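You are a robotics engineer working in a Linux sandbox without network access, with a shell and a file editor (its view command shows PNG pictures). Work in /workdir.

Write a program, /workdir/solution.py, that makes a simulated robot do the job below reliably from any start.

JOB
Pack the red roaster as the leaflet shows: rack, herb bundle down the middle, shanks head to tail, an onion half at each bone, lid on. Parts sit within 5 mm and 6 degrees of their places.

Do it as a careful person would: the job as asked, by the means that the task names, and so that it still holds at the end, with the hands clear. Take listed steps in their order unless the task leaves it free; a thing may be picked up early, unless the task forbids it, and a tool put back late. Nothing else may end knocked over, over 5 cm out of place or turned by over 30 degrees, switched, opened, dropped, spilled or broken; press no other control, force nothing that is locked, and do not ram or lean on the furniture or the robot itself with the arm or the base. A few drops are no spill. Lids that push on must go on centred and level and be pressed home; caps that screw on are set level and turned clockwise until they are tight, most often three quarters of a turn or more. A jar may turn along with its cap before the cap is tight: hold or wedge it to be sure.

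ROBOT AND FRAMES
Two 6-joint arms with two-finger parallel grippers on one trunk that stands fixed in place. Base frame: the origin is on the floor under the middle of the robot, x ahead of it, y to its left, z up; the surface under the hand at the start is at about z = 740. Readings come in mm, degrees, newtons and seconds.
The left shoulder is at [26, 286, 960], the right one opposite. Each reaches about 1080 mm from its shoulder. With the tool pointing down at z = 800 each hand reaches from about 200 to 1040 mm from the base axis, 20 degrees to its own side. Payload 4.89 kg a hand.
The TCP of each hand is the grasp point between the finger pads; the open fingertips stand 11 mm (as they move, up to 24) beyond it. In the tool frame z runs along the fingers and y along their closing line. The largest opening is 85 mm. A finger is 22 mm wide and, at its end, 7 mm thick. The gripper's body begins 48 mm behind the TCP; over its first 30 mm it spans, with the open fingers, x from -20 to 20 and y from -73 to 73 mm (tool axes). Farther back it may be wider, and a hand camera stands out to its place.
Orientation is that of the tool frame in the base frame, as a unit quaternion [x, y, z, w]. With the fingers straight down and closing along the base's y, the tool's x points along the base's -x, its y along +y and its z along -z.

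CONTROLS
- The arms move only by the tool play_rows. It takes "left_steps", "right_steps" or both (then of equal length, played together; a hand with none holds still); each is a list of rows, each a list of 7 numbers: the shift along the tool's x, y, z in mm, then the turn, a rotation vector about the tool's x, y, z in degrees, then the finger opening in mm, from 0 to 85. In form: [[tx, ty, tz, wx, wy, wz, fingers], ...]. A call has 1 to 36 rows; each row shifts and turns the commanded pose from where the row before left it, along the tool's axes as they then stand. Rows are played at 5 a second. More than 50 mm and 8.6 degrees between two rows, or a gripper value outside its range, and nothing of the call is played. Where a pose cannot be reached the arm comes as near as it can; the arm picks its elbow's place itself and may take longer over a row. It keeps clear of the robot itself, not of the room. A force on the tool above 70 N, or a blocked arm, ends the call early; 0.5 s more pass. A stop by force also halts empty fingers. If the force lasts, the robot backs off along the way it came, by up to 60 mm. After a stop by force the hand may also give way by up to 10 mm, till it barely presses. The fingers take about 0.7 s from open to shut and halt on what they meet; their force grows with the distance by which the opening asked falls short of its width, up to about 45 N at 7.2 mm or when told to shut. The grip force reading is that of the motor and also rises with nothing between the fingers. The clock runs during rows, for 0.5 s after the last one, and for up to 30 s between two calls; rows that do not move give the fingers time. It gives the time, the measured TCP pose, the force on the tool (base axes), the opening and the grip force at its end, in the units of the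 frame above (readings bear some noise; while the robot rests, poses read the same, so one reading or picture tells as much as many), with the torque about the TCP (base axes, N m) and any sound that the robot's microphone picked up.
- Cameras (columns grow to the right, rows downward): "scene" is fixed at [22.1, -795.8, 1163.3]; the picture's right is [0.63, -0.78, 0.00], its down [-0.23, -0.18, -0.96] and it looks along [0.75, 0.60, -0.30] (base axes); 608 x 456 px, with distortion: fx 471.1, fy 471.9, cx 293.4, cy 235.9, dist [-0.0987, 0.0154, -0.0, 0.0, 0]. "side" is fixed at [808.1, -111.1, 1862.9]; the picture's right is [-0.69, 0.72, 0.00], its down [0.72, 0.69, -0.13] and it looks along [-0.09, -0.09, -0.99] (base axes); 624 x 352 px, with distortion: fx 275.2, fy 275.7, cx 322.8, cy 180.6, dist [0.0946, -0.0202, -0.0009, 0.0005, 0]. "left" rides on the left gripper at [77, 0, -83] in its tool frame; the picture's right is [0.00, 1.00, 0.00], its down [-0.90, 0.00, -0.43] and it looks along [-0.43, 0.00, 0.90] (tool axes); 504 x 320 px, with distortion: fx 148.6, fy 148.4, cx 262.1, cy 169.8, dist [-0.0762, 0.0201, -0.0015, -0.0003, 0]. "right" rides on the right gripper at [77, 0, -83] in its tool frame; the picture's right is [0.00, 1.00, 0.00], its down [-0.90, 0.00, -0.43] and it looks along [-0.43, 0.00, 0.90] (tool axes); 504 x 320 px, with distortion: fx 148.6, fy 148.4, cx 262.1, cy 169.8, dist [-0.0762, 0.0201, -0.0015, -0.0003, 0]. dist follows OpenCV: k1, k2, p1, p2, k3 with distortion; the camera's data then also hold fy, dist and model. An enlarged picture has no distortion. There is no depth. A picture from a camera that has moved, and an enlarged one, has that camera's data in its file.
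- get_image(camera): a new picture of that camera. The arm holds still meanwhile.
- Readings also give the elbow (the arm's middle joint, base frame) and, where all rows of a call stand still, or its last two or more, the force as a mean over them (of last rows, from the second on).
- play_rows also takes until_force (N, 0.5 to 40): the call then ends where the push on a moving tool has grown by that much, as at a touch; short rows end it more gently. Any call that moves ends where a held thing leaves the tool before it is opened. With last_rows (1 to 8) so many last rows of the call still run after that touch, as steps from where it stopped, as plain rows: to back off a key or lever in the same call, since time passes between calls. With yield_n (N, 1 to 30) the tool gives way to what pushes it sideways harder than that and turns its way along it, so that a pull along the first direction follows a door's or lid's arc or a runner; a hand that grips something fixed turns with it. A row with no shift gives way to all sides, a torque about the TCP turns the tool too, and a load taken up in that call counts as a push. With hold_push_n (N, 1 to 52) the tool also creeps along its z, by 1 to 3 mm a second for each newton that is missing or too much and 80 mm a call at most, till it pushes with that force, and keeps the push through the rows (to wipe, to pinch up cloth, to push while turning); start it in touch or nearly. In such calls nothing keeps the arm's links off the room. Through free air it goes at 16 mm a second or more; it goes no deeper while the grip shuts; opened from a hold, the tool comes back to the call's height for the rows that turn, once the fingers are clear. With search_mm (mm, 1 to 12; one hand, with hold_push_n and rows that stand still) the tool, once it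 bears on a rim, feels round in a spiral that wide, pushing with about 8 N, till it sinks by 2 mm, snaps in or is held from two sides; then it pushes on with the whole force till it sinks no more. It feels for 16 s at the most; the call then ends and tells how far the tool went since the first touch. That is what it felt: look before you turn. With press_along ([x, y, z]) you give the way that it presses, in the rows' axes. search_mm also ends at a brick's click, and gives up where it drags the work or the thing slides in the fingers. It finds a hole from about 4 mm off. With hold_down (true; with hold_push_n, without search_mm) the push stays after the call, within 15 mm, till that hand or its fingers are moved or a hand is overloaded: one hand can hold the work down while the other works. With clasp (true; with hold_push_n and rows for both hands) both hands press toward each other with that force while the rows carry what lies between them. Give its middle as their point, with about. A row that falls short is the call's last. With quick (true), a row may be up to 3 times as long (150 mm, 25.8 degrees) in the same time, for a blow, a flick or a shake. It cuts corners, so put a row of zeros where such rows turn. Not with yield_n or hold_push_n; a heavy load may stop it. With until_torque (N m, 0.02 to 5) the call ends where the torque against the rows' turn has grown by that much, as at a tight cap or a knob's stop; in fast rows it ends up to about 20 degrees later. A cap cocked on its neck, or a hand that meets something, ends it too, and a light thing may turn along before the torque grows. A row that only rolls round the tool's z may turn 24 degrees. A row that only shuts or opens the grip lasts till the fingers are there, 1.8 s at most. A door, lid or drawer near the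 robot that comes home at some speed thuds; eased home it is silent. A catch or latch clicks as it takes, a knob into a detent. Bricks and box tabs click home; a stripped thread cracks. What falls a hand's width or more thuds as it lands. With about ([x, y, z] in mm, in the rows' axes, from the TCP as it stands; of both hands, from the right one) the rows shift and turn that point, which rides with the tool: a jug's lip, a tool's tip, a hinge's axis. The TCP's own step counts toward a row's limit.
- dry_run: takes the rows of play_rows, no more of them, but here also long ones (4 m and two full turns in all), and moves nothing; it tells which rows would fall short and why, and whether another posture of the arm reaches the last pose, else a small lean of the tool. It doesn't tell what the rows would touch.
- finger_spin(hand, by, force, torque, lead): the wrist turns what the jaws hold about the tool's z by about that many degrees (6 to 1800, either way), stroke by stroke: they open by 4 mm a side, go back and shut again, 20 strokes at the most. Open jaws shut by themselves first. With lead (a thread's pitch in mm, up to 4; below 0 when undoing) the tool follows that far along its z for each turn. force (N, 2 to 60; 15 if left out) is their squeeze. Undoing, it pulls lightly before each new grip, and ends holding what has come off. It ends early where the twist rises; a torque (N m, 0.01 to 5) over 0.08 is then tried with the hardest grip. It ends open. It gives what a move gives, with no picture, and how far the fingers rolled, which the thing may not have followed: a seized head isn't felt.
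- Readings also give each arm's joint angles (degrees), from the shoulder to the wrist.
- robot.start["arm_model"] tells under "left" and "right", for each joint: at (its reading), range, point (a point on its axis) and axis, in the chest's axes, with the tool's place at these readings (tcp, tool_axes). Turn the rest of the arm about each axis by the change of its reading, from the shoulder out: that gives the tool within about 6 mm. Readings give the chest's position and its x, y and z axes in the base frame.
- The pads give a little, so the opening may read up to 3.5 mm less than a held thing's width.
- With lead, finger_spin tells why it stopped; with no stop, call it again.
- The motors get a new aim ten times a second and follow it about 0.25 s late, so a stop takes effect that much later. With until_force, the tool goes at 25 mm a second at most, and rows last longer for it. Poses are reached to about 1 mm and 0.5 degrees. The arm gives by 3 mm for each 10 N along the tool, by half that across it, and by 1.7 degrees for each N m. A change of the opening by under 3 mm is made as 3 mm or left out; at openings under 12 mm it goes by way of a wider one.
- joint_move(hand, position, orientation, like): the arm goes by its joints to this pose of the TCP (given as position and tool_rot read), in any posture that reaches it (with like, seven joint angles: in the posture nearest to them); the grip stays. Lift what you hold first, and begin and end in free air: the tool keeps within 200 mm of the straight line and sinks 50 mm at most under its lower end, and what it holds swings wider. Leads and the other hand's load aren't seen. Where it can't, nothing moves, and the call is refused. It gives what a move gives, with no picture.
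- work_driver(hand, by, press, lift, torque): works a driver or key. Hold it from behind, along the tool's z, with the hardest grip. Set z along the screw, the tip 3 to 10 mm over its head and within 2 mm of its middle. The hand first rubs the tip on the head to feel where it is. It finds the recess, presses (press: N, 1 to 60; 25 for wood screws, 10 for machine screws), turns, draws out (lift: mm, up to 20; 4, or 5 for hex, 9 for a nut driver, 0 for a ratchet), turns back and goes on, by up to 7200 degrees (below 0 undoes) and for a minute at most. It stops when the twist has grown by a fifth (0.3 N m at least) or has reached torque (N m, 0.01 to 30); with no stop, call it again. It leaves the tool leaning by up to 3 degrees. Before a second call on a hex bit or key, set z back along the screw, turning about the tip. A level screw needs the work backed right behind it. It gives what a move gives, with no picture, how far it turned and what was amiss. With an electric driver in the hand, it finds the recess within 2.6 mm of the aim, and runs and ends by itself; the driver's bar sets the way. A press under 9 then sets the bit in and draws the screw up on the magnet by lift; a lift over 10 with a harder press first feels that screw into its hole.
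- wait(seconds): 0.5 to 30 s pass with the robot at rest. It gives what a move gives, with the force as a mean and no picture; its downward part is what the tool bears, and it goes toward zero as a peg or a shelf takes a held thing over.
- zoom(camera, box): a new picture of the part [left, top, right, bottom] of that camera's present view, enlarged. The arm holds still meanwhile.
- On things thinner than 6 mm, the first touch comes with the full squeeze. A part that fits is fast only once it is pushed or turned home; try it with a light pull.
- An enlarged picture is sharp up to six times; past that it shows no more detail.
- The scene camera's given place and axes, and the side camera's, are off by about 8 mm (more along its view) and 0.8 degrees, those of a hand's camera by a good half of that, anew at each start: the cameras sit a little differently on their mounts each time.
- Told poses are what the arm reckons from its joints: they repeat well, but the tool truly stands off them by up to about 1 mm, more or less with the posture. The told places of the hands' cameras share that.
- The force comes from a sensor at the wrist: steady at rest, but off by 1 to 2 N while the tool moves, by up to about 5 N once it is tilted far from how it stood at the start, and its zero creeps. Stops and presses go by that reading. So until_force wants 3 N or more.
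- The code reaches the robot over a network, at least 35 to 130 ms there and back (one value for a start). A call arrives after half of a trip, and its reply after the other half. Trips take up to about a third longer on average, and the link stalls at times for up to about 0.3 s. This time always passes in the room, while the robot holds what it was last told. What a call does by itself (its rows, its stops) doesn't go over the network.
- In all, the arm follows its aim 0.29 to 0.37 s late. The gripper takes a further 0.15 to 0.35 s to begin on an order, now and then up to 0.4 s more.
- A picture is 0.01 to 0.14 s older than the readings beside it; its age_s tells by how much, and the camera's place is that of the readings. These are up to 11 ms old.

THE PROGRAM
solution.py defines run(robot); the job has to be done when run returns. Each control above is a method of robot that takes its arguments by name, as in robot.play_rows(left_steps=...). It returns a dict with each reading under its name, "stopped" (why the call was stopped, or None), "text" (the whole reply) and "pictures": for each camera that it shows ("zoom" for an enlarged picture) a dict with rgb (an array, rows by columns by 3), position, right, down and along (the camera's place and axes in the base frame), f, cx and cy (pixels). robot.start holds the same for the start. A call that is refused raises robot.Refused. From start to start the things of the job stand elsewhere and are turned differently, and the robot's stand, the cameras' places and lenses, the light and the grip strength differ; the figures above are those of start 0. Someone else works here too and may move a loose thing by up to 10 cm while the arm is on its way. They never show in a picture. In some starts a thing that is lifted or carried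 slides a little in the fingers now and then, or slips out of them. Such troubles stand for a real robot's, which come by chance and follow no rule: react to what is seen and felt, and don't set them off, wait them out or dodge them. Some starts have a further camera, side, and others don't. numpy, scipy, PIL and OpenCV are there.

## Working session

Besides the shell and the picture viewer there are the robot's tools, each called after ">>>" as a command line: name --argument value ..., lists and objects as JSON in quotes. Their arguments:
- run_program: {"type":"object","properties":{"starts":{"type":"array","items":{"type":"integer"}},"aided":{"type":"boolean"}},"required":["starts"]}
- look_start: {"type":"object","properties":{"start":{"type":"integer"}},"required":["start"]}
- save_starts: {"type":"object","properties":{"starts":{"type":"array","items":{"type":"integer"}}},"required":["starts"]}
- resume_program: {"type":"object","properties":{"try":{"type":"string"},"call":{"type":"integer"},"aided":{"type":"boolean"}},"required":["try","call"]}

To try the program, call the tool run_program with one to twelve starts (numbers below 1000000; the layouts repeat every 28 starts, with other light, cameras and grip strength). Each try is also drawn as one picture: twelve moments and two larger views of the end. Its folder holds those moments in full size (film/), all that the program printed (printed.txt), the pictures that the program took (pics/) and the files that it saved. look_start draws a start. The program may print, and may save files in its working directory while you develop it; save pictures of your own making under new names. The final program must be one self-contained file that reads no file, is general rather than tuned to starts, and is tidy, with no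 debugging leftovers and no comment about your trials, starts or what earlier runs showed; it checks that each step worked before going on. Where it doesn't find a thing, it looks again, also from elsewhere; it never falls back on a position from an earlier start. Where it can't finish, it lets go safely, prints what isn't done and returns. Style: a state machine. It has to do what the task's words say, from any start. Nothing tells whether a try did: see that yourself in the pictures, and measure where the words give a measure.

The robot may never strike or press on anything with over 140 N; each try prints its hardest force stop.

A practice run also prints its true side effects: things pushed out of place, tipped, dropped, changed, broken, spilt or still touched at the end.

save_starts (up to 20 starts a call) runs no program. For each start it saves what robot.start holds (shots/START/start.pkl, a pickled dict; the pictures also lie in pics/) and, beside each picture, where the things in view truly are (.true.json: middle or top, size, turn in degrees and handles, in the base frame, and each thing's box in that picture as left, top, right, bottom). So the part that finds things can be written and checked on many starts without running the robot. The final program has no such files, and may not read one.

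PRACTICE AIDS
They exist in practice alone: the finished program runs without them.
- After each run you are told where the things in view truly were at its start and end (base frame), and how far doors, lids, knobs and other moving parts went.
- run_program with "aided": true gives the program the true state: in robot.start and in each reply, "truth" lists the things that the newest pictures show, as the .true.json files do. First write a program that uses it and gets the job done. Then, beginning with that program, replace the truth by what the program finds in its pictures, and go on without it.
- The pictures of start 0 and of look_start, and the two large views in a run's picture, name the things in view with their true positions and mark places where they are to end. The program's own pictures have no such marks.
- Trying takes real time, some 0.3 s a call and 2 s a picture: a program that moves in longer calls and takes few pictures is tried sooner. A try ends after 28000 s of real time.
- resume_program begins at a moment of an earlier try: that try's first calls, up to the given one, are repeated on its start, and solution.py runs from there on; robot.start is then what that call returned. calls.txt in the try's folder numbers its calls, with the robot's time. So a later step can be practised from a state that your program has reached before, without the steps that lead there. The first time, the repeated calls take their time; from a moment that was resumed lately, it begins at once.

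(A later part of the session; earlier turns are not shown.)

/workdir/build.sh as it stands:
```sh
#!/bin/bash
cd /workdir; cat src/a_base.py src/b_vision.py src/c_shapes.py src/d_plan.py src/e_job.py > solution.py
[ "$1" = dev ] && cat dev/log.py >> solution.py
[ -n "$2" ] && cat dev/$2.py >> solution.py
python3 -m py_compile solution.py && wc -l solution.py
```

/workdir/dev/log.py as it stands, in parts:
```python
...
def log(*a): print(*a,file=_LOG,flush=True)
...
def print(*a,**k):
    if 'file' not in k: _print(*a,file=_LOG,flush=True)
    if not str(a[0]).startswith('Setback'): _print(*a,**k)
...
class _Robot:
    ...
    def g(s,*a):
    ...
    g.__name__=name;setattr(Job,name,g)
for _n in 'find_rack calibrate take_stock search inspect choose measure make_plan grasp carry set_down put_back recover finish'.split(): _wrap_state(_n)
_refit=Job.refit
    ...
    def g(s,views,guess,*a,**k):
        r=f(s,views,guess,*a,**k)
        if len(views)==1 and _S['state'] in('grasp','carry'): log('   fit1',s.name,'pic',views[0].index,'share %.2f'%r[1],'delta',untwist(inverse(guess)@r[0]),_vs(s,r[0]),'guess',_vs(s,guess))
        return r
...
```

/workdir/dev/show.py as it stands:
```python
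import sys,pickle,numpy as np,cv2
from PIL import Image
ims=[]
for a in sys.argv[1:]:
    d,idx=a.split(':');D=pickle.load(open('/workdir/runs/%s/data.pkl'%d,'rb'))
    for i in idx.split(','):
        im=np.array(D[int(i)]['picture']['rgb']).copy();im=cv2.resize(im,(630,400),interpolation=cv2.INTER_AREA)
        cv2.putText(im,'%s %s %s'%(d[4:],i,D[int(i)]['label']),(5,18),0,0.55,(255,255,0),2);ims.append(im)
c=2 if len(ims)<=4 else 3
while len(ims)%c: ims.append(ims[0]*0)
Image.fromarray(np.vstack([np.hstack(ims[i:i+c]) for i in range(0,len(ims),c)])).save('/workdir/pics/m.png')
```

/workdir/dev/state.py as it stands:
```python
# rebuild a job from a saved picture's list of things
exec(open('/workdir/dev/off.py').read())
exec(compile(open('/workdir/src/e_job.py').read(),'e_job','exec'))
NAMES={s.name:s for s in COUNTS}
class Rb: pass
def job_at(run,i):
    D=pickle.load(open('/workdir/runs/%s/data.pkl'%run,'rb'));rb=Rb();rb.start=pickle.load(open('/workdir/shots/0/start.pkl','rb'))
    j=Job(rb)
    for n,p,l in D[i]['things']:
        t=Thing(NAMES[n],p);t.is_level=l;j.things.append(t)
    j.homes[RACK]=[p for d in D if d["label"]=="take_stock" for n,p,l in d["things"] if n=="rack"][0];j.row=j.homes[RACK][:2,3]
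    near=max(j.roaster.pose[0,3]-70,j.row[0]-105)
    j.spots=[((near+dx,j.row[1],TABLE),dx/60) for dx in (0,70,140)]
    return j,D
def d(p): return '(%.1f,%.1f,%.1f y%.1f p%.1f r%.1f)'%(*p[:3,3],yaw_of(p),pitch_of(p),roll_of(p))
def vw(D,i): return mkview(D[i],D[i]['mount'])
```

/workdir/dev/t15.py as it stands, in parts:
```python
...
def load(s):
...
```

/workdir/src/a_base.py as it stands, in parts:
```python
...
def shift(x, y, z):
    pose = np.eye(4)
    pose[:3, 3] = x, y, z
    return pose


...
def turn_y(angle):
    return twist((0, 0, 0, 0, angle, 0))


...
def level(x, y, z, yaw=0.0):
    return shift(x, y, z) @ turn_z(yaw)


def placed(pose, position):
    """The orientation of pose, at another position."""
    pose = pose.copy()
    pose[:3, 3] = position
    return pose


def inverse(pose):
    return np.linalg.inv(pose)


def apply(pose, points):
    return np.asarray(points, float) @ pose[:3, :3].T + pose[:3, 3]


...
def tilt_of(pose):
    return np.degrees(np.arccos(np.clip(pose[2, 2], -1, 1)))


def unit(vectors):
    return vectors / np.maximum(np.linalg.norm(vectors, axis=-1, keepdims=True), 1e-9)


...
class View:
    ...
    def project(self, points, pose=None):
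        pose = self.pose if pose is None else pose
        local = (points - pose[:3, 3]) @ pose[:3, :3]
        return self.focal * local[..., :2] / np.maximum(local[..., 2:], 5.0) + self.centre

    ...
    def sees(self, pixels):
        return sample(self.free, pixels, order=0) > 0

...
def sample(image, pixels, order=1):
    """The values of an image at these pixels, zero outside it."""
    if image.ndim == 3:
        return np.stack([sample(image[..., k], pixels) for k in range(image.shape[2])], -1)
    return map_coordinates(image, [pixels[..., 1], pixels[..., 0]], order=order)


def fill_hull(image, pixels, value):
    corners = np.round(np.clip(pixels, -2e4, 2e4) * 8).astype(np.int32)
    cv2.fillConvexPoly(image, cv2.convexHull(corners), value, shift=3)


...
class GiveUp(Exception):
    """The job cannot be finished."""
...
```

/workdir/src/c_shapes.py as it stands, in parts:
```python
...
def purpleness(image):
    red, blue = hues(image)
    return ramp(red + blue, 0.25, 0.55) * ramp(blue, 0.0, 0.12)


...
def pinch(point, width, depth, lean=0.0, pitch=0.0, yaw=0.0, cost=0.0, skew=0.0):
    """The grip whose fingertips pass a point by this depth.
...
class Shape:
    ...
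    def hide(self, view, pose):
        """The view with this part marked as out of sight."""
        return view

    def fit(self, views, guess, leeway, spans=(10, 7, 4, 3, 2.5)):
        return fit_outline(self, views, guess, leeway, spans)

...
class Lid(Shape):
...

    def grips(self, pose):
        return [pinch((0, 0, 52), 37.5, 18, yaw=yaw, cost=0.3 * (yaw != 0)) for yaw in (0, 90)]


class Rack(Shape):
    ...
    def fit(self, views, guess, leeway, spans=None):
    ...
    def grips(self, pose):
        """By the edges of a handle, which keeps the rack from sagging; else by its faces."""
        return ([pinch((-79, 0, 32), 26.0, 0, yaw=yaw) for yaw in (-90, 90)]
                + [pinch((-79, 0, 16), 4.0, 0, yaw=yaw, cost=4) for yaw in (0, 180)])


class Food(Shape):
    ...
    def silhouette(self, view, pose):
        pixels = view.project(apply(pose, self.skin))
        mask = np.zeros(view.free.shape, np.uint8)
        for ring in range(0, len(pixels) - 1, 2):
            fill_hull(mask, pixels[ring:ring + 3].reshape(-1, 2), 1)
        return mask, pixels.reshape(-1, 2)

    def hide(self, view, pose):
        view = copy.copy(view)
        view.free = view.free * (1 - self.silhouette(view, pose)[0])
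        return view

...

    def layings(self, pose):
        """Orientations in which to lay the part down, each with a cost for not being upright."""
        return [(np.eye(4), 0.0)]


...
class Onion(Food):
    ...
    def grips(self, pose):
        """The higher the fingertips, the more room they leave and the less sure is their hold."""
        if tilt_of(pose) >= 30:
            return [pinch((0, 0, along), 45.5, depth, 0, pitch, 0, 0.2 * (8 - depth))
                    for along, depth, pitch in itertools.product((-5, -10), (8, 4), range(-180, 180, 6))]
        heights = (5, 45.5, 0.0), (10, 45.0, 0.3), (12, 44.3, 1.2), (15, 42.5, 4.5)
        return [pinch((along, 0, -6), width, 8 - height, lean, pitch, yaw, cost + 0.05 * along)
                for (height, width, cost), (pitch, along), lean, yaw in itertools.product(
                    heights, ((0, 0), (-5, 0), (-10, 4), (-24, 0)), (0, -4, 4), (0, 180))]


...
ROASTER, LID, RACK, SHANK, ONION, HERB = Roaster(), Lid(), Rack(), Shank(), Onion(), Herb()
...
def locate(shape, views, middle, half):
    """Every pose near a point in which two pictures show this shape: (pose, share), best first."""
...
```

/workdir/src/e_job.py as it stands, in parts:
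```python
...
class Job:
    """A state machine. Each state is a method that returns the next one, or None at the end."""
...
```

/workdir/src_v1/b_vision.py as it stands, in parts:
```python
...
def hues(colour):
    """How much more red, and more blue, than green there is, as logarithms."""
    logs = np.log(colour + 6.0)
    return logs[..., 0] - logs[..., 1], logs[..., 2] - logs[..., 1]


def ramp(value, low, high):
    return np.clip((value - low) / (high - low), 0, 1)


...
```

View /workdir/pics/m.png

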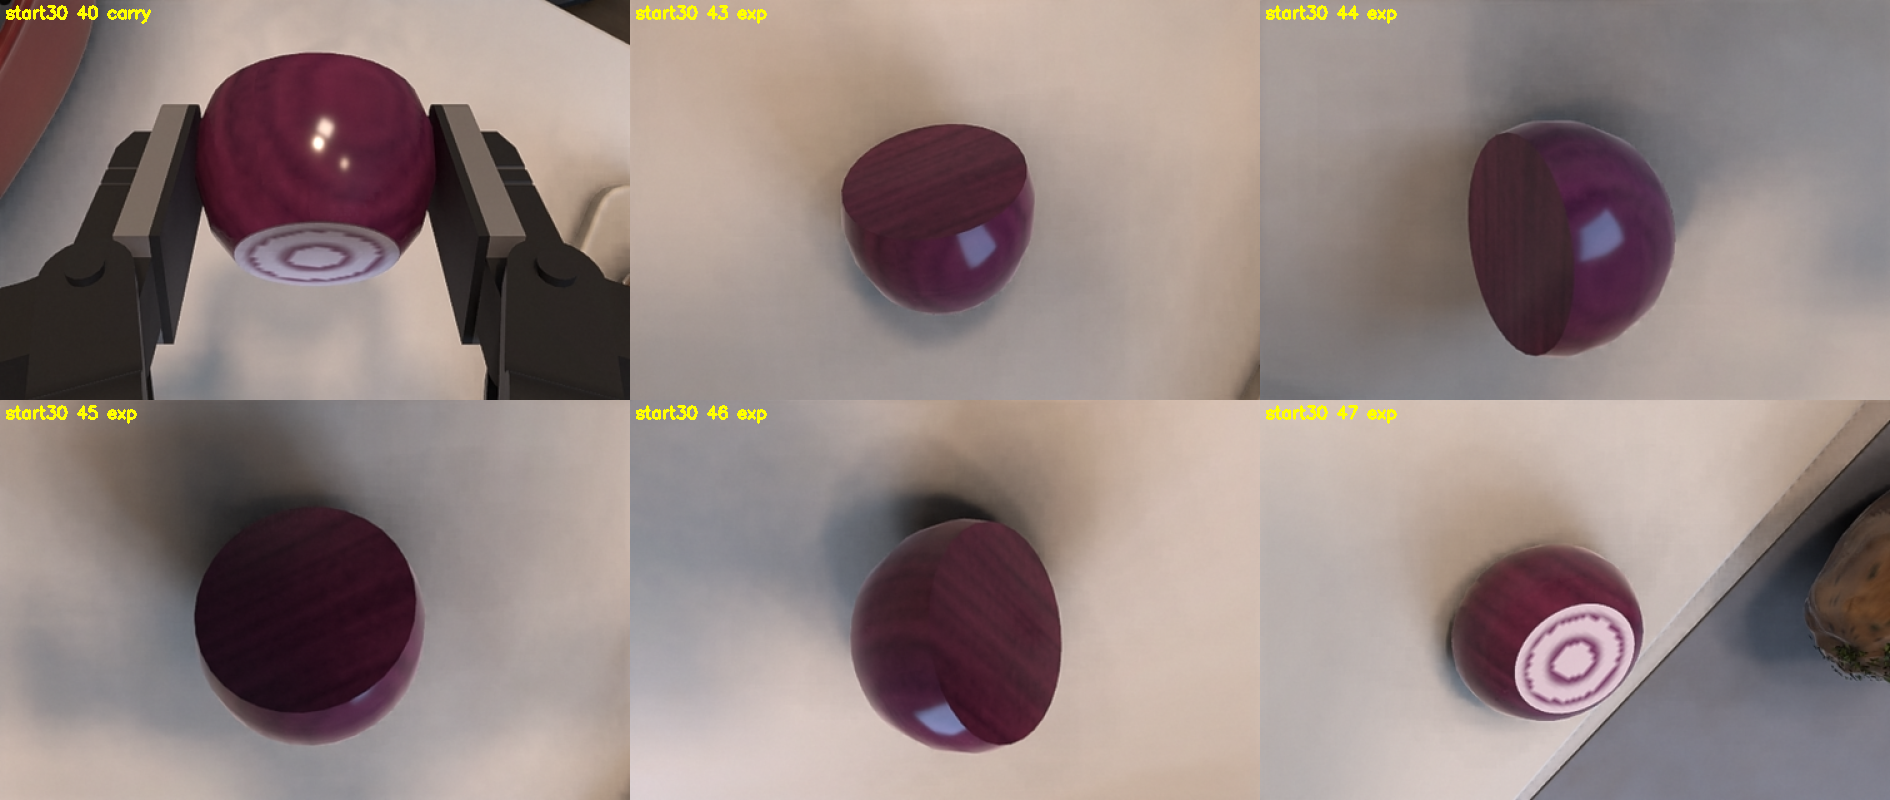

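```bash
cd /workdir && python3 - <<'EOF'
p='/workdir/src/c_shapes.py';s=open(p).read()
a=s.index('''    def layings(self, pose):
        """Let go on''');b=s.index('''    def grips(self, pose):
        """The higher''')
s=s[:a]+'''    def likeness(self, views, pose):
        """How well the pictures show pale flesh on the cut face, and purple skin elsewhere."""
        points = np.r_[self.points[::5], self.face * [0.3, 0.3, 1], self.face * [0.65, 0.65, 1]]
        is_face = np.arange(len(points)) >= len(self.points[::5])
        outward = np.where(is_face[:, None], (0, 0, 1), unit(points + [0, 0, 4]))
        matches = []
        for view in views:
            pixels = view.project(apply(pose, points))
            shown = view.sees(pixels) & (outward @ unit(apply(inverse(pose), view.eye)) > 0.35)
            matches.extend(np.abs(purpleness(sample(view.colour, pixels)) - is_face)[shown])
        return np.sum(matches) / max(len(matches), 1)

    def measure(self, views, guess):
        """Where the guess does not fit well, the onion half may have toppled."""
        fits = [self.fit(views, guess, self.leeway)]
        if fits[0][1] * self.likeness(views, fits[0][0]) < 0.6:
            axes = [(0, 0), (180, 0), *itertools.product((60, 120), range(0, 360, 60))]
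            fits += [self.fit(views, level(*guess[:3, 3], yaw) @ turn_y(tilt), (40,) * 5 + (0.02,))
                     for tilt, yaw in axes]
        return max(fits, key=lambda fit: fit[1] * self.likeness(views, fit[0]) ** 2)

    def layings(self, pose):
        """Let go at under 60 degrees, it falls onto its base; from upside down that takes two steps."""
        tilt = tilt_of(pose)
        if tilt < 30:
            return super().layings(pose)
        costs = {0: 0.0, 20: 0.5, 35: 1.5, 48: 3.5} if tilt < 135 else {112: 0.0, 122: 1.0}
        return [(turn_y(sign * rest), cost) for rest, cost in costs.items() for sign in (1, -1)] + [
            (placed(pose, (0, 0, 0)), 15.0)]

'''+s[b:]
s=s.replace('''            return [pinch((0, 0, along), 45.5, depth, 0, pitch, 0, 0.2 * (8 - depth))
                    for along, depth, pitch in itertools.product((-5, -10), (8, 4), range(-180, 180, 6))]
''','''            return [pinch((0, 0, -5), 45.5, depth, 0, pitch, 0, 0.4 * (8 - depth))
                    for depth, pitch in itertools.product((8, 3), range(-180, 180, 8))]
''')
open(p,'w').write(s)
EOF
cat > dev/t32.py <<'EOF'
exec(open('/workdir/dev/state.py').read())
D=pickle.load(open('/workdir/runs/023_start30/data.pkl','rb'))
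for a,b in ((41,42),(43,44),(44,46),(43,45),(45,46),(35,36)):
    V=[vw(D,a),vw(D,b)];t0=time.time()
    for p,s in locate(ONION,V,np.array([650,-85,754.]),40): print(a,b,'%.2f like %.2f'%(s,ONION.likeness(V,p)),p[:3,3],'tilt %.0f'%tilt_of(p),'az %.0f'%np.degrees(np.arctan2(p[1,2],p[0,2])),'%.1fs'%(time.time()-t0))
# upright ones
for f in sorted(glob.glob('/workdir/runs/021_*/data.pkl')):
    D=pickle.load(open(f,'rb'));o=[]
    for i in range(len(D)-1):
        if D[i]['label']==D[i+1]['label'] and D[i]['label'] in('measure','inspect','take_stock') and D[i]['arm']==D[i+1]['arm'] and (i==0 or D[i-1]['label']!=D[i]['label']):
            V=[vw(D,i),vw(D,i+1)]
            for t in D[i]['truth']:
                if 'onion' in t['name'] and all(v.sees(v.project(np.array([t['centre']],float)))[0] for v in V):
                    W=V
                    for n,p,l in D[i]['things']:
                        if n in('shank','herb bundle'): W=[NAMES[n].hide(v,p) for v in W]
                    p,s=ONION.measure(W,shift(*np.add(t['centre'],[2,-2,1])))
                    o.append('%d%s:%.2f/%.2f%s'%(i,D[i]['label'][0],s,ONION.likeness(W,p),' TILT%.0f(%d)'%(tilt_of(p),t['tilt']) if tilt_of(p)>14 else ''))
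    print(f[14:26],' '.join(o))
EOF
python3 dev/t32.py
```

```text
41 42 0.99 like 0.93 [666.35 -77.05 761.38] tilt 119 az 30 0.4s
43 44 1.00 like 0.93 [666.31 -76.9  762.17] tilt 118 az 31 0.4s
44 46 0.93 like 0.91 [666.31 -77.23 761.65] tilt 119 az 32 0.4s
43 45 0.94 like 0.93 [666.01 -77.03 761.97] tilt 116 az 30 0.4s
45 46 0.89 like 0.90 [665.99 -77.34 761.69] tilt 120 az 28 0.4s
35 36 0.84 like 0.81 [ 626.61 -101.79  755.31] tilt 1 az 68 0.0s
021_start30/ 11t:0.67/0.84 11t:0.83/0.82 21m:0.93/0.90 28t:0.63/0.85 32m:0.87/0.87 32m:0.89/0.82 49m:0.95/0.84 56m:0.91/0.85 71m:0.85/0.79 76i:0.78/0.84 78m:0.82/0.83 83i:0.93/0.84 83i:0.76/0.84 89i:0.00/0.53 TILT18(0) 89i:0.00/0.53
021_start61/ 11t:0.72/0.83 11t:0.62/0.90 TILT17(17) 19i:0.82/0.86 TILT18(17) 25i:0.76/0.86 TILT18(17) 27m:0.84/0.81 TILT18(17) 30i:0.81/0.86 TILT18(17) 35i:0.79/0.86 TILT18(17) 44i:0.80/0.86 TILT18(17) 51i:0.79/0.86 TILT18(17) 56i:0.76/0.86 TILT18(17) 63i:0.75/0.86 TILT18(17) 74i:0.73/0.86 TILT18(17) 76m:0.80/0.83 TILT18(17) 80m:0.83/0.81 85i:0.76/0.83 87m:0.88/0.82 91t:0.78/0.80 91t:0.68/0.82 93i:0.79/0.86 93i:0.77/0.82 95m:0.80/0.81 100i:0.91/0.84 100i:0.75/0.83 102m:0.51/0.71 102m:0.68/0.86 106i:0.00/0.54 TILT24(0) 106i:0.00/0.53
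021_start64/ 11t:0.71/0.85 11t:0.71/0.83 17m:0.94/0.89 17m:0.83/0.84 56m:0.79/0.83 61i:0.74/0.83 63m:0.82/0.87 66t:0.72/0.86 68i:0.75/0.83 70m:0.83/0.87 73t:0.72/0.85 75i:0.74/0.83 77m:0.83/0.87 80t:0.71/0.85 82i:0.73/0.83 84m:0.82/0.88 87t:0.71/0.84 89i:0.76/0.83 91m:0.82/0.87 94t:0.72/0.85 96i:0.74/0.83 98m:0.83/0.87 103i:0.90/0.83 103i:0.76/0.83 105m:0.59/0.70 109i:0.00/0.53 TILT28(0) 109i:0.00/0.53
021_start76/ 11t:0.70/0.82 11t:0.66/0.84 17m:0.99/0.92 17m:0.91/0.90 21t:0.86/0.86 21t:0.77/0.85 29t:0.87/0.83 29t:0.69/0.86 50t:0.67/0.84 50t:0.67/0.86 65m:0.73/0.83 69m:0.78/0.83 74t:0.89/0.88 74t:0.79/0.82 76i:0.94/0.87 78m:0.77/0.84 82m:0.79/0.84 87i:0.67/0.85 87i:0.95/0.87 89m:0.50/0.69 93i:0.00/0.54 93i:0.00/0.53
021_start77/ 11t:0.84/0.77 11t:0.79/0.76 25m:0.82/0.87 47m:0.98/0.90 69m:0.83/0.86 74i:0.77/0.85 76m:0.81/0.83 80m:0.81/0.82 85i:0.93/0.85 85i:0.76/0.85 87m:0.45/0.67 91i:0.00/0.53 91i:0.00/0.53
021_start81/ 11t:0.86/0.76 11t:0.70/0.79 17m:0.90/0.89 26t:0.86/0.81 26t:0.74/0.81 37t:0.76/0.85 37t:0.77/0.83 65t:0.62/0.83 65t:0.64/0.85 69m:0.89/0.80 96m:0.77/0.81 100m:0.66/0.75 105t:0.75/0.85 105t:0.64/0.81 107i:0.90/0.83 109m:0.89/0.78 113m:0.79/0.74 TILT140(0) 118i:0.74/0.85 118i:0.89/0.84 120m:0.59/0.86 120m:0.53/0.70 124i:0.00/0.53 124i:0.00/0.53
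```

```bash
cd /workdir && python3 dev/show.py 021_start81:113,114; grep -A3 "pic 113" runs/021_start81/log.txt | cut -c1-220 | head; cat > dev/t33.py <<'EOF'
exec(open('/workdir/dev/state.py').read())
D=pickle.load(open('/workdir/runs/021_start81/data.pkl','rb'));i=113
V=[vw(D,i),vw(D,i+1)]
for t in D[i]['truth']:
    if 'onion' in t['name']:
        print(t);g=shift(*np.add(t['centre'],[2,-2,1]))
        for tilt,yaw in [(0,0),(180,0),*itertools.product((60,120),range(0,360,60))]:
            p,s=ONION.fit(V,level(*g[:3,3],yaw)@turn_y(tilt),(40,)*5+(0.02,));print(tilt,yaw,'%.2f %.2f'%(s,ONION.likeness(V,p)),p[:3,3],'%.0f'%tilt_of(p))
EOF
python3 dev/t33.py | awk '/name/||$3>0.4'
```

```text
SET_DOWN t=774 call 380 pic 113 onion half left
    #382 l 36 rows ask 39.0 -> [789.6, 58.7, 804.1] F [0.3, -0.2, -0.7] w 45.2 f 32.8 
    #383 l 10 rows ask 39.0 -> [788.9, 58.9, 774.7] F [0.3, -0.3, -1.1] w 45.2 f 32.5 
    #384 l 23 rows ask 39.0 -> [789.7, 58.6, 768.8] F [0.7, 0.1, 0.0] w 45.2 f 32.6 stopped in row 12 (left hand): the force on the tool changed by as much as was asked; the 
--
CHOOSE t=794 call 387 pic 113 onion half left
MEASURE t=794 call 387 pic 113 onion half left
   refit onion half True level (790.5,60.9,754.0 y-0.6 p-0.0 r-0.0)  ERR(1.5,2.9,0.0 y0.0 t0) share 0.66 free (790.7,60.4,752.0 y0.0 p-0.3 r-2.4) flat 0.71
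MAKE_PLAN t=804 call 392 pic 115 onion half right
   plan hold (-1.1,2.0,22.8 y0.7 p-10.0 r-4.1) w42.5 goal (928.9,-89.3,767.2 y48.7 p0.0 r-0.0) margins 8 2 room 12.0/2.2
{'name': 'red onion half', 'centre': [789.0, 58.0, 754.0], 'size': [46.0, 46.0, 28.0], 'yaw': 67.0, 'tilt': 0, 'foot_top_z': [740.0, 768.0]}
0 0 0.64 0.77 [790.67  60.28 752.04] 1
180 0 0.78 0.64 [789.85  60.69 741.76] 172
60 0 0.70 0.68 [792.54  61.97 748.35] 36
60 60 0.69 0.69 [792.52  62.01 748.12] 36
60 120 0.61 0.58 [788.77  61.52 749.64] 29
60 180 0.50 0.36 [787.95  58.79 748.07] 53
60 240 0.58 0.39 [789.02  58.2  748.16] 49
60 300 0.59 0.50 [789.95  58.75 749.13] 38
120 0 0.74 0.55 [792.28  62.07 745.34] 124
120 60 0.73 0.59 [790.76  61.06 741.34] 173
120 120 0.79 0.74 [788.68  61.94 744.47] 140
120 180 0.65 0.65 [789.38  61.41 746.28] 117
120 240 0.72 0.63 [791.18  57.5  741.23] 148
120 300 0.71 0.64 [791.21  57.46 741.59] 147
{'name': 'red onion half', 'centre': [787.0, -165.0, 767.0], 'size': [46.0, 46.0, 28.0], 'yaw': -178.0, 'tilt': 0, 'foot_top_z': [753.0, 781.0]}
```

View /workdir/pics/m.png

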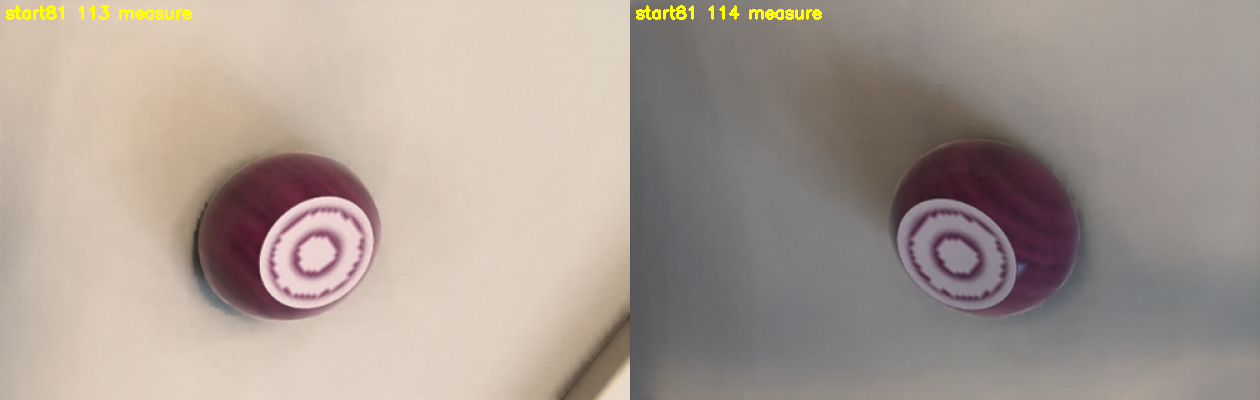

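```bash
cd /workdir && python3 - <<'EOF'
p='/workdir/src/c_shapes.py';s=open(p).read()
a=s.index('''    def likeness(self''');b=s.index('''    def layings(self, pose):
        """Let go at''')
s=s[:a]+'''    def likeness(self, views, pose):
        """How well the pictures show pale flesh on the cut face, and dark skin elsewhere."""
        matches = []
        for view in views:
            skin = self.silhouette(view, pose)[0]
            shown = skin * view.free > 0
            if apply(inverse(pose), view.eye)[2] > self.rest:
                fill_hull(skin, view.project(apply(pose, self.face)), 0)
            matches.append(1 - np.abs(ramp(hues(view.colour[shown])[0], 0.4, 0.6) - skin[shown]))
        return np.concatenate(matches + [[0.0]]).mean()

    def measure(self, views, guess):
        """Where the guess does not fit well, the onion half may have toppled."""
        def merit(fit):
            return fit[1] * self.likeness(views, fit[0]) ** 3

        fits = [self.fit(views, guess, self.leeway)]
        if merit(fits[0]) < 0.4:
            axes = [(0, 0), (180, 0), *itertools.product((60, 120), range(0, 360, 60))]
            fits += [self.fit(views, level(*guess[:3, 3], yaw) @ turn_y(tilt), (40,) * 5 + (0.02,))
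                     for tilt, yaw in axes]
        return max(fits, key=merit)

'''+s[b:]
open(p,'w').write(s)
EOF
python3 dev/t33.py | awk '/name/||$3>0.4'; python3 dev/t32.py
```

```text
{'name': 'red onion half', 'centre': [789.0, 58.0, 754.0], 'size': [46.0, 46.0, 28.0], 'yaw': 67.0, 'tilt': 0, 'foot_top_z': [740.0, 768.0]}
0 0 0.64 0.73 [790.67  60.28 752.04] 1
180 0 0.78 0.37 [789.85  60.69 741.76] 172
60 0 0.70 0.56 [792.54  61.97 748.35] 36
60 60 0.69 0.56 [792.52  62.01 748.12] 36
60 120 0.61 0.50 [788.77  61.52 749.64] 29
60 180 0.50 0.38 [787.95  58.79 748.07] 53
60 240 0.58 0.39 [789.02  58.2  748.16] 49
60 300 0.59 0.43 [789.95  58.75 749.13] 38
120 0 0.74 0.37 [792.28  62.07 745.34] 124
120 60 0.73 0.37 [790.76  61.06 741.34] 173
120 120 0.79 0.39 [788.68  61.94 744.47] 140
120 180 0.65 0.39 [789.38  61.41 746.28] 117
120 240 0.72 0.38 [791.18  57.5  741.23] 148
120 300 0.71 0.38 [791.21  57.46 741.59] 147
{'name': 'red onion half', 'centre': [787.0, -165.0, 767.0], 'size': [46.0, 46.0, 28.0], 'yaw': -178.0, 'tilt': 0, 'foot_top_z': [753.0, 781.0]}
41 42 0.99 like 0.80 [666.34 -77.04 761.4 ] tilt 119 az 30 0.4s
43 44 1.00 like 0.54 [666.29 -76.9  762.19] tilt 118 az 31 0.4s
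44 46 0.94 like 0.57 [666.3  -77.22 761.65] tilt 119 az 32 0.5s
43 45 0.95 like 0.79 [666.04 -77.05 761.95] tilt 117 az 29 0.4s
45 46 0.90 like 0.79 [665.97 -77.37 761.7 ] tilt 120 az 27 0.5s
35 36 0.84 like 0.76 [ 626.61 -101.79  755.31] tilt 1 az 68 0.4s
021_start30/ 11t:0.67/0.70 11t:0.83/0.68 21m:0.93/0.75 28t:0.63/0.71 32m:0.87/0.81 32m:0.89/0.76 49m:0.95/0.71 56m:0.91/0.80 71m:0.85/0.76 76i:0.78/0.82 78m:0.82/0.78 83i:0.93/0.80 83i:0.76/0.81 89i:0.00/0.57 TILT18(0) 89i:0.00/0.58
021_start61/ 11t:0.72/0.73 11t:0.62/0.71 TILT17(17) 19i:0.82/0.75 TILT18(17) 25i:0.76/0.76 TILT18(17) 27m:0.85/0.70 TILT19(17) 30i:0.81/0.77 TILT18(17) 35i:0.79/0.75 TILT18(17) 44i:0.79/0.76 TILT18(17) 51i:0.79/0.77 TILT18(17) 56i:0.76/0.76 TILT18(17) 63i:0.76/0.75 TILT18(17) 74i:0.74/0.77 TILT18(17) 76m:0.80/0.77 TILT18(17) 80m:0.83/0.77 85i:0.77/0.79 87m:0.88/0.77 91t:0.79/0.64 91t:0.68/0.83 93i:0.79/0.75 93i:0.77/0.79 95m:0.80/0.76 100i:0.91/0.76 100i:0.75/0.79 102m:0.51/0.77 102m:0.68/0.78 106i:0.00/0.61 TILT24(0) 106i:0.00/0.57
021_start64/ 11t:0.71/0.66 11t:0.71/0.62 17m:0.94/0.75 17m:0.83/0.71 56m:0.79/0.74 61i:0.74/0.76 63m:0.84/0.76 66t:0.72/0.65 68i:0.75/0.75 70m:0.83/0.76 73t:0.72/0.64 75i:0.73/0.76 77m:0.84/0.76 80t:0.71/0.65 82i:0.75/0.75 84m:0.82/0.77 87t:0.70/0.65 89i:0.75/0.75 91m:0.82/0.77 94t:0.71/0.65 96i:0.74/0.75 98m:0.84/0.77 103i:0.91/0.71 103i:0.75/0.76 105m:0.59/0.78 109i:0.00/0.63 TILT28(0) 109i:0.00/0.58
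021_start76/ 11t:0.70/0.60 11t:0.66/0.62 17m:0.99/0.78 17m:0.91/0.77 21t:0.87/0.71 21t:0.77/0.71 29t:0.87/0.64 29t:0.69/0.69 50t:0.67/0.62 50t:0.67/0.64 65m:0.73/0.64 69m:0.78/0.74 74t:0.89/0.72 74t:0.79/0.72 76i:0.94/0.75 78m:0.77/0.67 82m:0.79/0.73 87i:0.66/0.78 87i:0.95/0.75 89m:0.50/0.76 93i:0.00/0.50 93i:0.00/0.58
021_start77/ 11t:0.84/0.58 11t:0.76/0.58 25m:0.82/0.73 47m:0.98/0.68 69m:0.83/0.74 74i:0.77/0.79 76m:0.81/0.75 80m:0.81/0.74 85i:0.93/0.77 85i:0.76/0.78 87m:0.45/0.82 91i:0.00/0.60 91i:0.00/0.58
021_start81/ 11t:0.85/0.70 11t:0.70/0.70 17m:0.90/0.80 26t:0.86/0.72 26t:0.74/0.74 37t:0.76/0.74 37t:0.77/0.74 65t:0.62/0.70 65t:0.64/0.72 69m:0.89/0.78 96m:0.77/0.77 100m:0.66/0.73 105t:0.76/0.75 105t:0.64/0.75 107i:0.90/0.77 109m:0.89/0.76 113m:0.64/0.73 118i:0.74/0.80 118i:0.89/0.78 120m:0.59/0.79 120m:0.53/0.76 124i:0.00/0.60 124i:0.00/0.60
```

```bash
cd /workdir && cat > dev/t34.py <<'EOF'
exec(open('/workdir/dev/state.py').read())
def st(V,p,tag):
  for v in V:
    skin=ONION.silhouette(v,p)[0];sh=skin*v.free>0
    if apply(inverse(p),v.eye)[2]>14: fill_hull(skin,v.project(apply(p,ONION.face)),0)
    c=v.colour[sh];k=skin[sh]>0;g=np.log(c[:,1]+6);g-=np.percentile(g,20);r=hues(c)[0]
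    q=lambda x:np.percentile(x,[10,30,50,70,90]) if len(x) else ''
    print(tag,'G skin',q(g[k]),'face',q(g[~k]),'| red skin',q(r[k]),'face',q(r[~k]))
D=pickle.load(open('/workdir/runs/023_start30/data.pkl','rb'))
for a,b in ((43,44),(45,46)):
    V=[vw(D,a),vw(D,b)];st(V,locate(ONION,V,np.array([650,-85,754.]),40)[0][0],'top')
for r,ii in (('30',(49,83)),('61',(95,)),('64',(66,103)),('76',(11,65)),('77',(11,47,85)),('81',(113,))):
    D=pickle.load(open('/workdir/runs/021_start%s/data.pkl'%r,'rb'))
    for i in ii:
        V=[vw(D,i),vw(D,i+1)]
        t=[t for t in D[i]['truth'] if 'onion' in t['name'] and all(v.sees(v.project(np.array([t['centre']],float)))[0] for v in V)][0]
        st(V[:1],ONION.measure(V,shift(*t['centre']))[0],r+':%d'%i)
EOF
python3 dev/t34.py
```

```text
top G skin [-0.07  0.03  0.12  0.22  0.55] face  | red skin [0.32 0.54 0.58 0.61 0.69] face 
top G skin [-0.06  0.04  0.08  0.13  0.47] face  | red skin [0.3  0.4  0.45 0.53 0.67] face 
top G skin [-0.04  0.03  0.12  0.28  1.01] face  | red skin [0.44 0.59 0.69 0.81 0.91] face 
top G skin [-0.09  0.06  0.18  0.28  0.56] face  | red skin [0.34 0.55 0.6  0.65 0.8 ] face 
30:49 G skin [-0.09 -0.    0.06  0.23  0.62] face [0.89 1.14 1.34 1.44 1.48] | red skin [0.29 0.45 0.58 0.66 0.75] face [0.11 0.13 0.15 0.2  0.29]
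30:83 G skin [-0.26 -0.09  0.08  0.32  0.89] face [1.38 1.52 1.59 1.64 1.69] | red skin [0.19 0.4  0.55 0.64 0.73] face [0.13 0.15 0.16 0.18 0.21]
61:95 G skin [-0.19 -0.03  0.09  0.31  0.67] face [0.93 1.22 1.4  1.47 1.49] | red skin [0.27 0.42 0.54 0.65 0.78] face [0.04 0.06 0.1  0.19 0.32]
64:66 G skin [-0.15 -0.03  0.19  0.53  0.92] face [1.13 1.25 1.3  1.35 1.4 ] | red skin [0.11 0.26 0.42 0.56 0.66] face [0.09 0.1  0.1  0.11 0.14]
64:103 G skin [-0.28 -0.09  0.13  0.48  0.99] face [1.26 1.38 1.44 1.49 1.55] | red skin [0.13 0.26 0.41 0.53 0.65] face [0.11 0.12 0.13 0.14 0.16]
76:11 G skin [-0.07 -0.01  0.13  0.5   1.01] face [1.06 1.27 1.3  1.35 1.42] | red skin [0.06 0.21 0.4  0.52 0.59] face [0.05 0.06 0.06 0.07 0.12]
76:65 G skin [-0.16 -0.02  0.08  0.26  0.6 ] face [0.71 1.09 1.28 1.36 1.38] | red skin [0.22 0.37 0.5  0.6  0.73] face [0.06 0.07 0.1  0.16 0.34]
77:11 G skin [-0.16 -0.04  0.18  0.53  0.83] face [1.07 1.19 1.24 1.28 1.33] | red skin [0.1  0.21 0.36 0.52 0.62] face [0.08 0.09 0.1  0.11 0.13]
77:47 G skin [-0.07  0.01  0.08  0.23  0.59] face [0.99 1.23 1.39 1.49 1.53] | red skin [0.24 0.44 0.55 0.63 0.73] face [0.05 0.07 0.09 0.12 0.19]
77:85 G skin [-0.22 -0.06  0.1   0.35  1.  ] face [1.52 1.65 1.72 1.77 1.82] | red skin [0.17 0.35 0.51 0.61 0.7 ] face [0.09 0.1  0.11 0.13 0.15]
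81:113 G skin [-0.19 -0.01  0.12  0.34  0.73] face [0.72 1.14 1.38 1.49 1.5 ] | red skin [0.21 0.4  0.55 0.65 0.79] face [0.1  0.11 0.15 0.24 0.44]
```

```bash
cd /workdir && python3 - <<'EOF'
p='/workdir/src/c_shapes.py';s=open(p).read()
a=s.index('''        matches = []
        for view in views:
            skin =''');b=s.index('''    def measure(self, views, guess):
        """Where the guess''')
s=s[:a]+'''        matches = [np.zeros(1)]
        for view in views:
            skin = self.silhouette(view, pose)[0]
            shown = skin * view.free > 0
            if apply(inverse(pose), view.eye)[2] > self.rest:
                fill_hull(skin, view.project(apply(pose, self.face)), 0)
            if shown.any():
                light = np.log(view.colour[shown][:, 1] + 6)
                matches.append(np.abs(ramp(light - np.percentile(light, 20), 0.6, 1.0) - skin[shown]))
        return np.concatenate(matches).mean()

'''+s[b:]
s=s.replace("self.likeness(views, fit[0]) ** 3","self.likeness(views, fit[0]) ** 2").replace("if merit(fits[0]) < 0.4:","if merit(fits[0]) < 0.5:")
open(p,'w').write(s)
EOF
python3 dev/t33.py | awk '/name/||$3>0.4' | cut -c1-60; python3 dev/t32.py | cut -c1-420
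```

```text
{'name': 'red onion half', 'centre': [789.0, 58.0, 754.0], '
0 0 0.64 0.89 [790.67  60.28 752.04] 1
180 0 0.78 0.64 [789.85  60.69 741.76] 172
60 0 0.70 0.72 [792.54  61.97 748.35] 36
60 60 0.69 0.72 [792.52  62.01 748.12] 36
60 120 0.61 0.65 [788.77  61.52 749.64] 29
60 180 0.50 0.49 [787.95  58.79 748.07] 53
60 240 0.58 0.51 [789.02  58.2  748.16] 49
60 300 0.59 0.59 [789.95  58.75 749.13] 38
120 0 0.74 0.63 [792.28  62.07 745.34] 124
120 60 0.73 0.63 [790.76  61.06 741.34] 173
120 120 0.79 0.66 [788.68  61.94 744.47] 140
120 180 0.65 0.63 [789.38  61.41 746.28] 117
120 240 0.72 0.65 [791.18  57.5  741.23] 148
120 300 0.71 0.65 [791.21  57.46 741.59] 147
{'name': 'red onion half', 'centre': [787.0, -165.0, 767.0],
41 42 0.99 like 0.95 [666.34 -77.04 761.4 ] tilt 119 az 30 0.4s
43 44 1.00 like 0.95 [666.29 -76.9  762.19] tilt 118 az 31 0.5s
44 46 0.94 like 0.95 [666.3  -77.22 761.65] tilt 119 az 32 0.5s
43 45 0.95 like 0.90 [666.04 -77.05 761.95] tilt 117 az 29 0.4s
45 46 0.90 like 0.90 [665.97 -77.37 761.7 ] tilt 120 az 27 0.5s
35 36 0.84 like 0.92 [ 626.61 -101.79  755.31] tilt 1 az 68 0.0s
021_start30/ 11t:0.67/0.88 11t:0.83/0.90 21m:0.93/0.93 28t:0.64/0.89 32m:0.87/0.95 32m:0.89/0.93 49m:0.95/0.94 56m:0.91/0.92 71m:0.85/0.91 76i:0.78/0.94 78m:0.82/0.94 83i:0.93/0.93 83i:0.76/0.94 89i:0.00/0.62 TILT18(0) 89i:0.00/0.58
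021_start61/ 11t:0.72/0.91 11t:0.61/0.91 TILT17(17) 19i:0.82/0.93 TILT18(17) 25i:0.76/0.93 TILT18(17) 27m:0.84/0.80 TILT18(17) 30i:0.81/0.93 TILT18(17) 35i:0.79/0.93 TILT18(17) 44i:0.80/0.93 TILT18(17) 51i:0.79/0.93 TILT18(17) 56i:0.76/0.93 TILT18(17) 63i:0.75/0.93 TILT18(17) 74i:0.73/0.94 TILT18(17) 76m:0.80/0.89 TILT18(17) 80m:0.83/0.92 85i:0.76/0.95 87m:0.88/0.91 91t:0.78/0.89 91t:0.67/0.91 93i:0.79/0.92 93i:0.77/
021_start64/ 11t:0.71/0.91 11t:0.70/0.89 17m:0.94/0.94 17m:0.83/0.91 56m:0.79/0.93 61i:0.74/0.94 63m:0.82/0.96 66t:0.72/0.91 68i:0.75/0.94 70m:0.83/0.96 73t:0.72/0.91 75i:0.74/0.94 77m:0.83/0.96 80t:0.69/0.92 82i:0.73/0.94 84m:0.82/0.97 87t:0.70/0.91 89i:0.76/0.95 91m:0.82/0.97 94t:0.72/0.91 96i:0.74/0.95 98m:0.83/0.97 103i:0.90/0.92 103i:0.76/0.94 105m:0.59/0.84 109i:0.00/0.70 TILT28(0) 109i:0.00/0.58
021_start76/ 11t:0.70/0.89 11t:0.66/0.89 17m:0.99/0.94 17m:0.91/0.93 21t:0.86/0.90 21t:0.77/0.90 29t:0.87/0.86 29t:0.69/0.89 50t:0.67/0.88 50t:0.67/0.89 65m:0.73/0.92 69m:0.78/0.92 74t:0.89/0.91 74t:0.79/0.90 76i:0.94/0.93 78m:0.77/0.93 82m:0.79/0.92 87i:0.66/0.94 87i:0.95/0.93 89m:0.61/0.76 TILT160(0) 93i:0.00/0.60 93i:0.00/0.57
021_start77/ 11t:0.84/0.88 11t:0.76/0.85 25m:0.82/0.93 47m:0.98/0.95 69m:0.83/0.95 74i:0.77/0.95 76m:0.81/0.93 80m:0.81/0.92 85i:0.93/0.94 85i:0.76/0.95 87m:0.45/0.85 91i:0.00/0.62 91i:0.00/0.58
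021_start81/ 11t:0.86/0.88 11t:0.70/0.88 17m:0.90/0.93 26t:0.86/0.89 26t:0.74/0.89 37t:0.76/0.89 37t:0.77/0.88 65t:0.62/0.87 65t:0.63/0.88 69m:0.89/0.92 96m:0.77/0.91 100m:0.66/0.88 105t:0.75/0.91 105t:0.64/0.88 107i:0.90/0.93 109m:0.89/0.90 113m:0.64/0.89 118i:0.74/0.95 118i:0.89/0.93 120m:0.59/0.90 120m:0.61/0.76 TILT160(0) 124i:0.00/0.60 124i:0.00/0.60
```

```bash
cd /workdir && sed -i 's/self.likeness(views, fit\[0\]) \*\* 2/self.likeness(views, fit[0]) ** 4/; s/if merit(fits\[0\]) < 0.5:/if merit(fits[0]) < 0.4:/' src/c_shapes.py && cat >> dev/log.py <<'EOF'
_rec=Job.recover
def _rec2(s):
    if s.mishaps>11: raise GiveUp('dev: stuck')
    return _rec(s)
_rec2.__name__='recover';Job.recover=_rec2
MOST_TRANSFERS=60
EOF
sed -i "s/^for _n in 'find_rack calibrate take_stock search inspect choose measure/for _n in 'find_rack calibrate take_stock search inspect choose measure/" dev/log.py; ./build.sh dev drop
```

```text
1843 solution.py
```

>>> run_program --starts '[76,64,10,30]' --aided true

```text
start 76: the program ran to its end; ended at 296 s after 199 calls; force stops 0; side effects: none; picture: runs/024_start76/film.png
truly, at the start (base frame, mm): red roaster middle [897.0, -180.0, 784.0], turned -85.0 degrees; roasting rack middle [885.0, 25.0, 771.0], turned -90.0 degrees; seared lamb shank middle [811.0, 278.0, 778.0], turned 94.0 degrees; red onion half middle [924.0, 247.0, 766.0], turned 87.0 degrees; seared lamb shank middle [819.0, 153.0, 778.0], turned 2.0 degrees; red onion half middle [941.0, 157.0, 766.0], turned -88.0 degrees; herb bundle middle [1075.0, 249.0, 761.0], turned 142.0 degrees; red roaster lid middle [870.0, -409.0, 770.0], turned -87.0 degrees; white prep board middle [910.0, 195.0, 746.0], turned -88.0 degrees
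truly, at the end (base frame, mm): red roaster middle [897.0, -180.0, 784.0], turned -85.0 degrees; roasting rack middle [892.0, -46.0, 814.0], turned -84.0 degrees; seared lamb shank middle [811.0, 278.0, 778.0], turned 94.0 degrees; red onion half middle [924.0, 247.0, 766.0], turned 87.0 degrees; seared lamb shank middle [819.0, 153.0, 778.0], turned 2.0 degrees; red onion half middle [941.0, 157.0, 766.0], turned -88.0 degrees; herb bundle middle [1075.0, 249.0, 761.0], turned 142.0 degrees; red roaster lid middle [870.0, -409.0, 770.0], turned -87.0 degrees
Cannot go on: no rack is to be seen
Not in place: rack, herb bundle, left shank, right shank, far onion half, near onion half, lid

start 64: the program ran to its end; ended at 788 s after 353 calls; force stops 0; side effects: none; picture: runs/024_start64/film.png
truly, at the start (base frame, mm): red roaster middle [753.0, -274.0, 784.0], turned -92.0 degrees; roasting rack middle [805.0, -65.0, 771.0], turned -92.0 degrees; seared lamb shank middle [653.0, 221.0, 762.0], turned -7.0 degrees; red onion half middle [802.0, 170.0, 766.0], turned -165.0 degrees; seared lamb shank middle [693.0, 64.0, 778.0], turned 0.0 degrees; red onion half middle [815.0, 64.0, 766.0], turned -90.0 degrees; herb bundle middle [941.0, 150.0, 761.0], turned -135.0 degrees; red roaster lid middle [761.0, -482.0, 770.0], turned -90.0 degrees; white prep board middle [785.0, 103.0, 746.0], turned -90.0 degrees
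truly, at the end (base frame, mm): red roaster middle [753.0, -274.0, 784.0], turned -92.0 degrees; roasting rack middle [753.0, -274.0, 775.0], turned -92.0 degrees; seared lamb shank middle [780.0, -317.0, 779.0], turned 178.0 degrees; red onion half middle [824.0, -239.0, 767.0], turned 172.0 degrees; seared lamb shank middle [727.0, -231.0, 779.0], turned -1.0 degrees; red onion half middle [682.0, -311.0, 767.0], turned -33.0 degrees; herb bundle middle [751.0, -275.0, 762.0], turned -92.0 degrees; red roaster lid middle [753.0, -275.0, 850.0], turned -92.0 degrees
The roaster is packed.

start 10: the program ran to its end; ended at 702 s after 306 calls; force stops 0; side effects: none; picture: runs/024_start10/film.png
truly, at the start (base frame, mm): red roaster middle [779.0, -176.0, 784.0], turned -90.0 degrees; roasting rack middle [805.0, 15.0, 771.0], turned -93.0 degrees; seared lamb shank middle [717.0, 237.0, 778.0], turned 166.0 degrees; red onion half middle [845.0, 254.0, 766.0], turned -70.0 degrees; seared lamb shank middle [762.0, 152.0, 778.0], turned -1.0 degrees; red onion half middle [908.0, 157.0, 766.0], turned 146.0 degrees; herb bundle middle [924.0, 267.0, 761.0], turned 38.0 degrees; red roaster lid middle [800.0, -388.0, 770.0], turned -85.0 degrees
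truly, at the end (base frame, mm): red roaster middle [779.0, -176.0, 784.0], turned -90.0 degrees; roasting rack middle [779.0, -176.0, 775.0], turned -90.0 degrees; seared lamb shank middle [706.0, 5.0, 764.0], turned -30.0 degrees; red onion half middle [845.0, 254.0, 766.0], turned -70.0 degrees; seared lamb shank middle [750.0, -134.0, 779.0], turned -1.0 degrees; red onion half middle [908.0, 157.0, 766.0], turned 146.0 degrees; herb bundle middle [776.0, -158.0, 762.0], turned 98.0 degrees; red roaster lid middle [800.0, -388.0, 770.0], turned -85.0 degrees
Cannot go on: dev: stuck
Not in place: herb bundle, left shank, right shank, far onion half, near onion half, lid

start 30: the program ran to its end; ended at 826 s after 404 calls; force stops 0; side effects: none; picture: runs/024_start30/film.png
truly, at the start (base frame, mm): red roaster middle [718.0, -278.0, 784.0], turned -90.0 degrees; roasting rack middle [669.0, -90.0, 771.0], turned -89.0 degrees; seared lamb shank middle [685.0, 231.0, 762.0], turned 155.0 degrees; red onion half middle [775.0, 140.0, 766.0], turned -88.0 degrees; seared lamb shank middle [656.0, 57.0, 778.0], turned 2.0 degrees; red onion half middle [759.0, 44.0, 766.0], turned -91.0 degrees; herb bundle middle [914.0, 136.0, 761.0], turned -112.0 degrees; red roaster lid middle [754.0, -501.0, 770.0], turned -91.0 degrees; white prep board middle [746.0, 100.0, 746.0], turned -88.0 degrees
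truly, at the end (base frame, mm): red roaster middle [717.0, -278.0, 784.0], turned -90.0 degrees; roasting rack middle [718.0, -278.0, 775.0], turned -90.0 degrees; seared lamb shank middle [746.0, -321.0, 779.0], turned -180.0 degrees; red onion half middle [649.0, -316.0, 767.0], turned -14.0 degrees; seared lamb shank middle [689.0, -236.0, 779.0], turned 1.0 degrees; red onion half middle [789.0, -241.0, 767.0], turned -62.0 degrees; herb bundle middle [717.0, -278.0, 762.0], turned 90.0 degrees; red roaster lid middle [717.0, -279.0, 850.0], turned -89.0 degrees
The roaster is packed.
```

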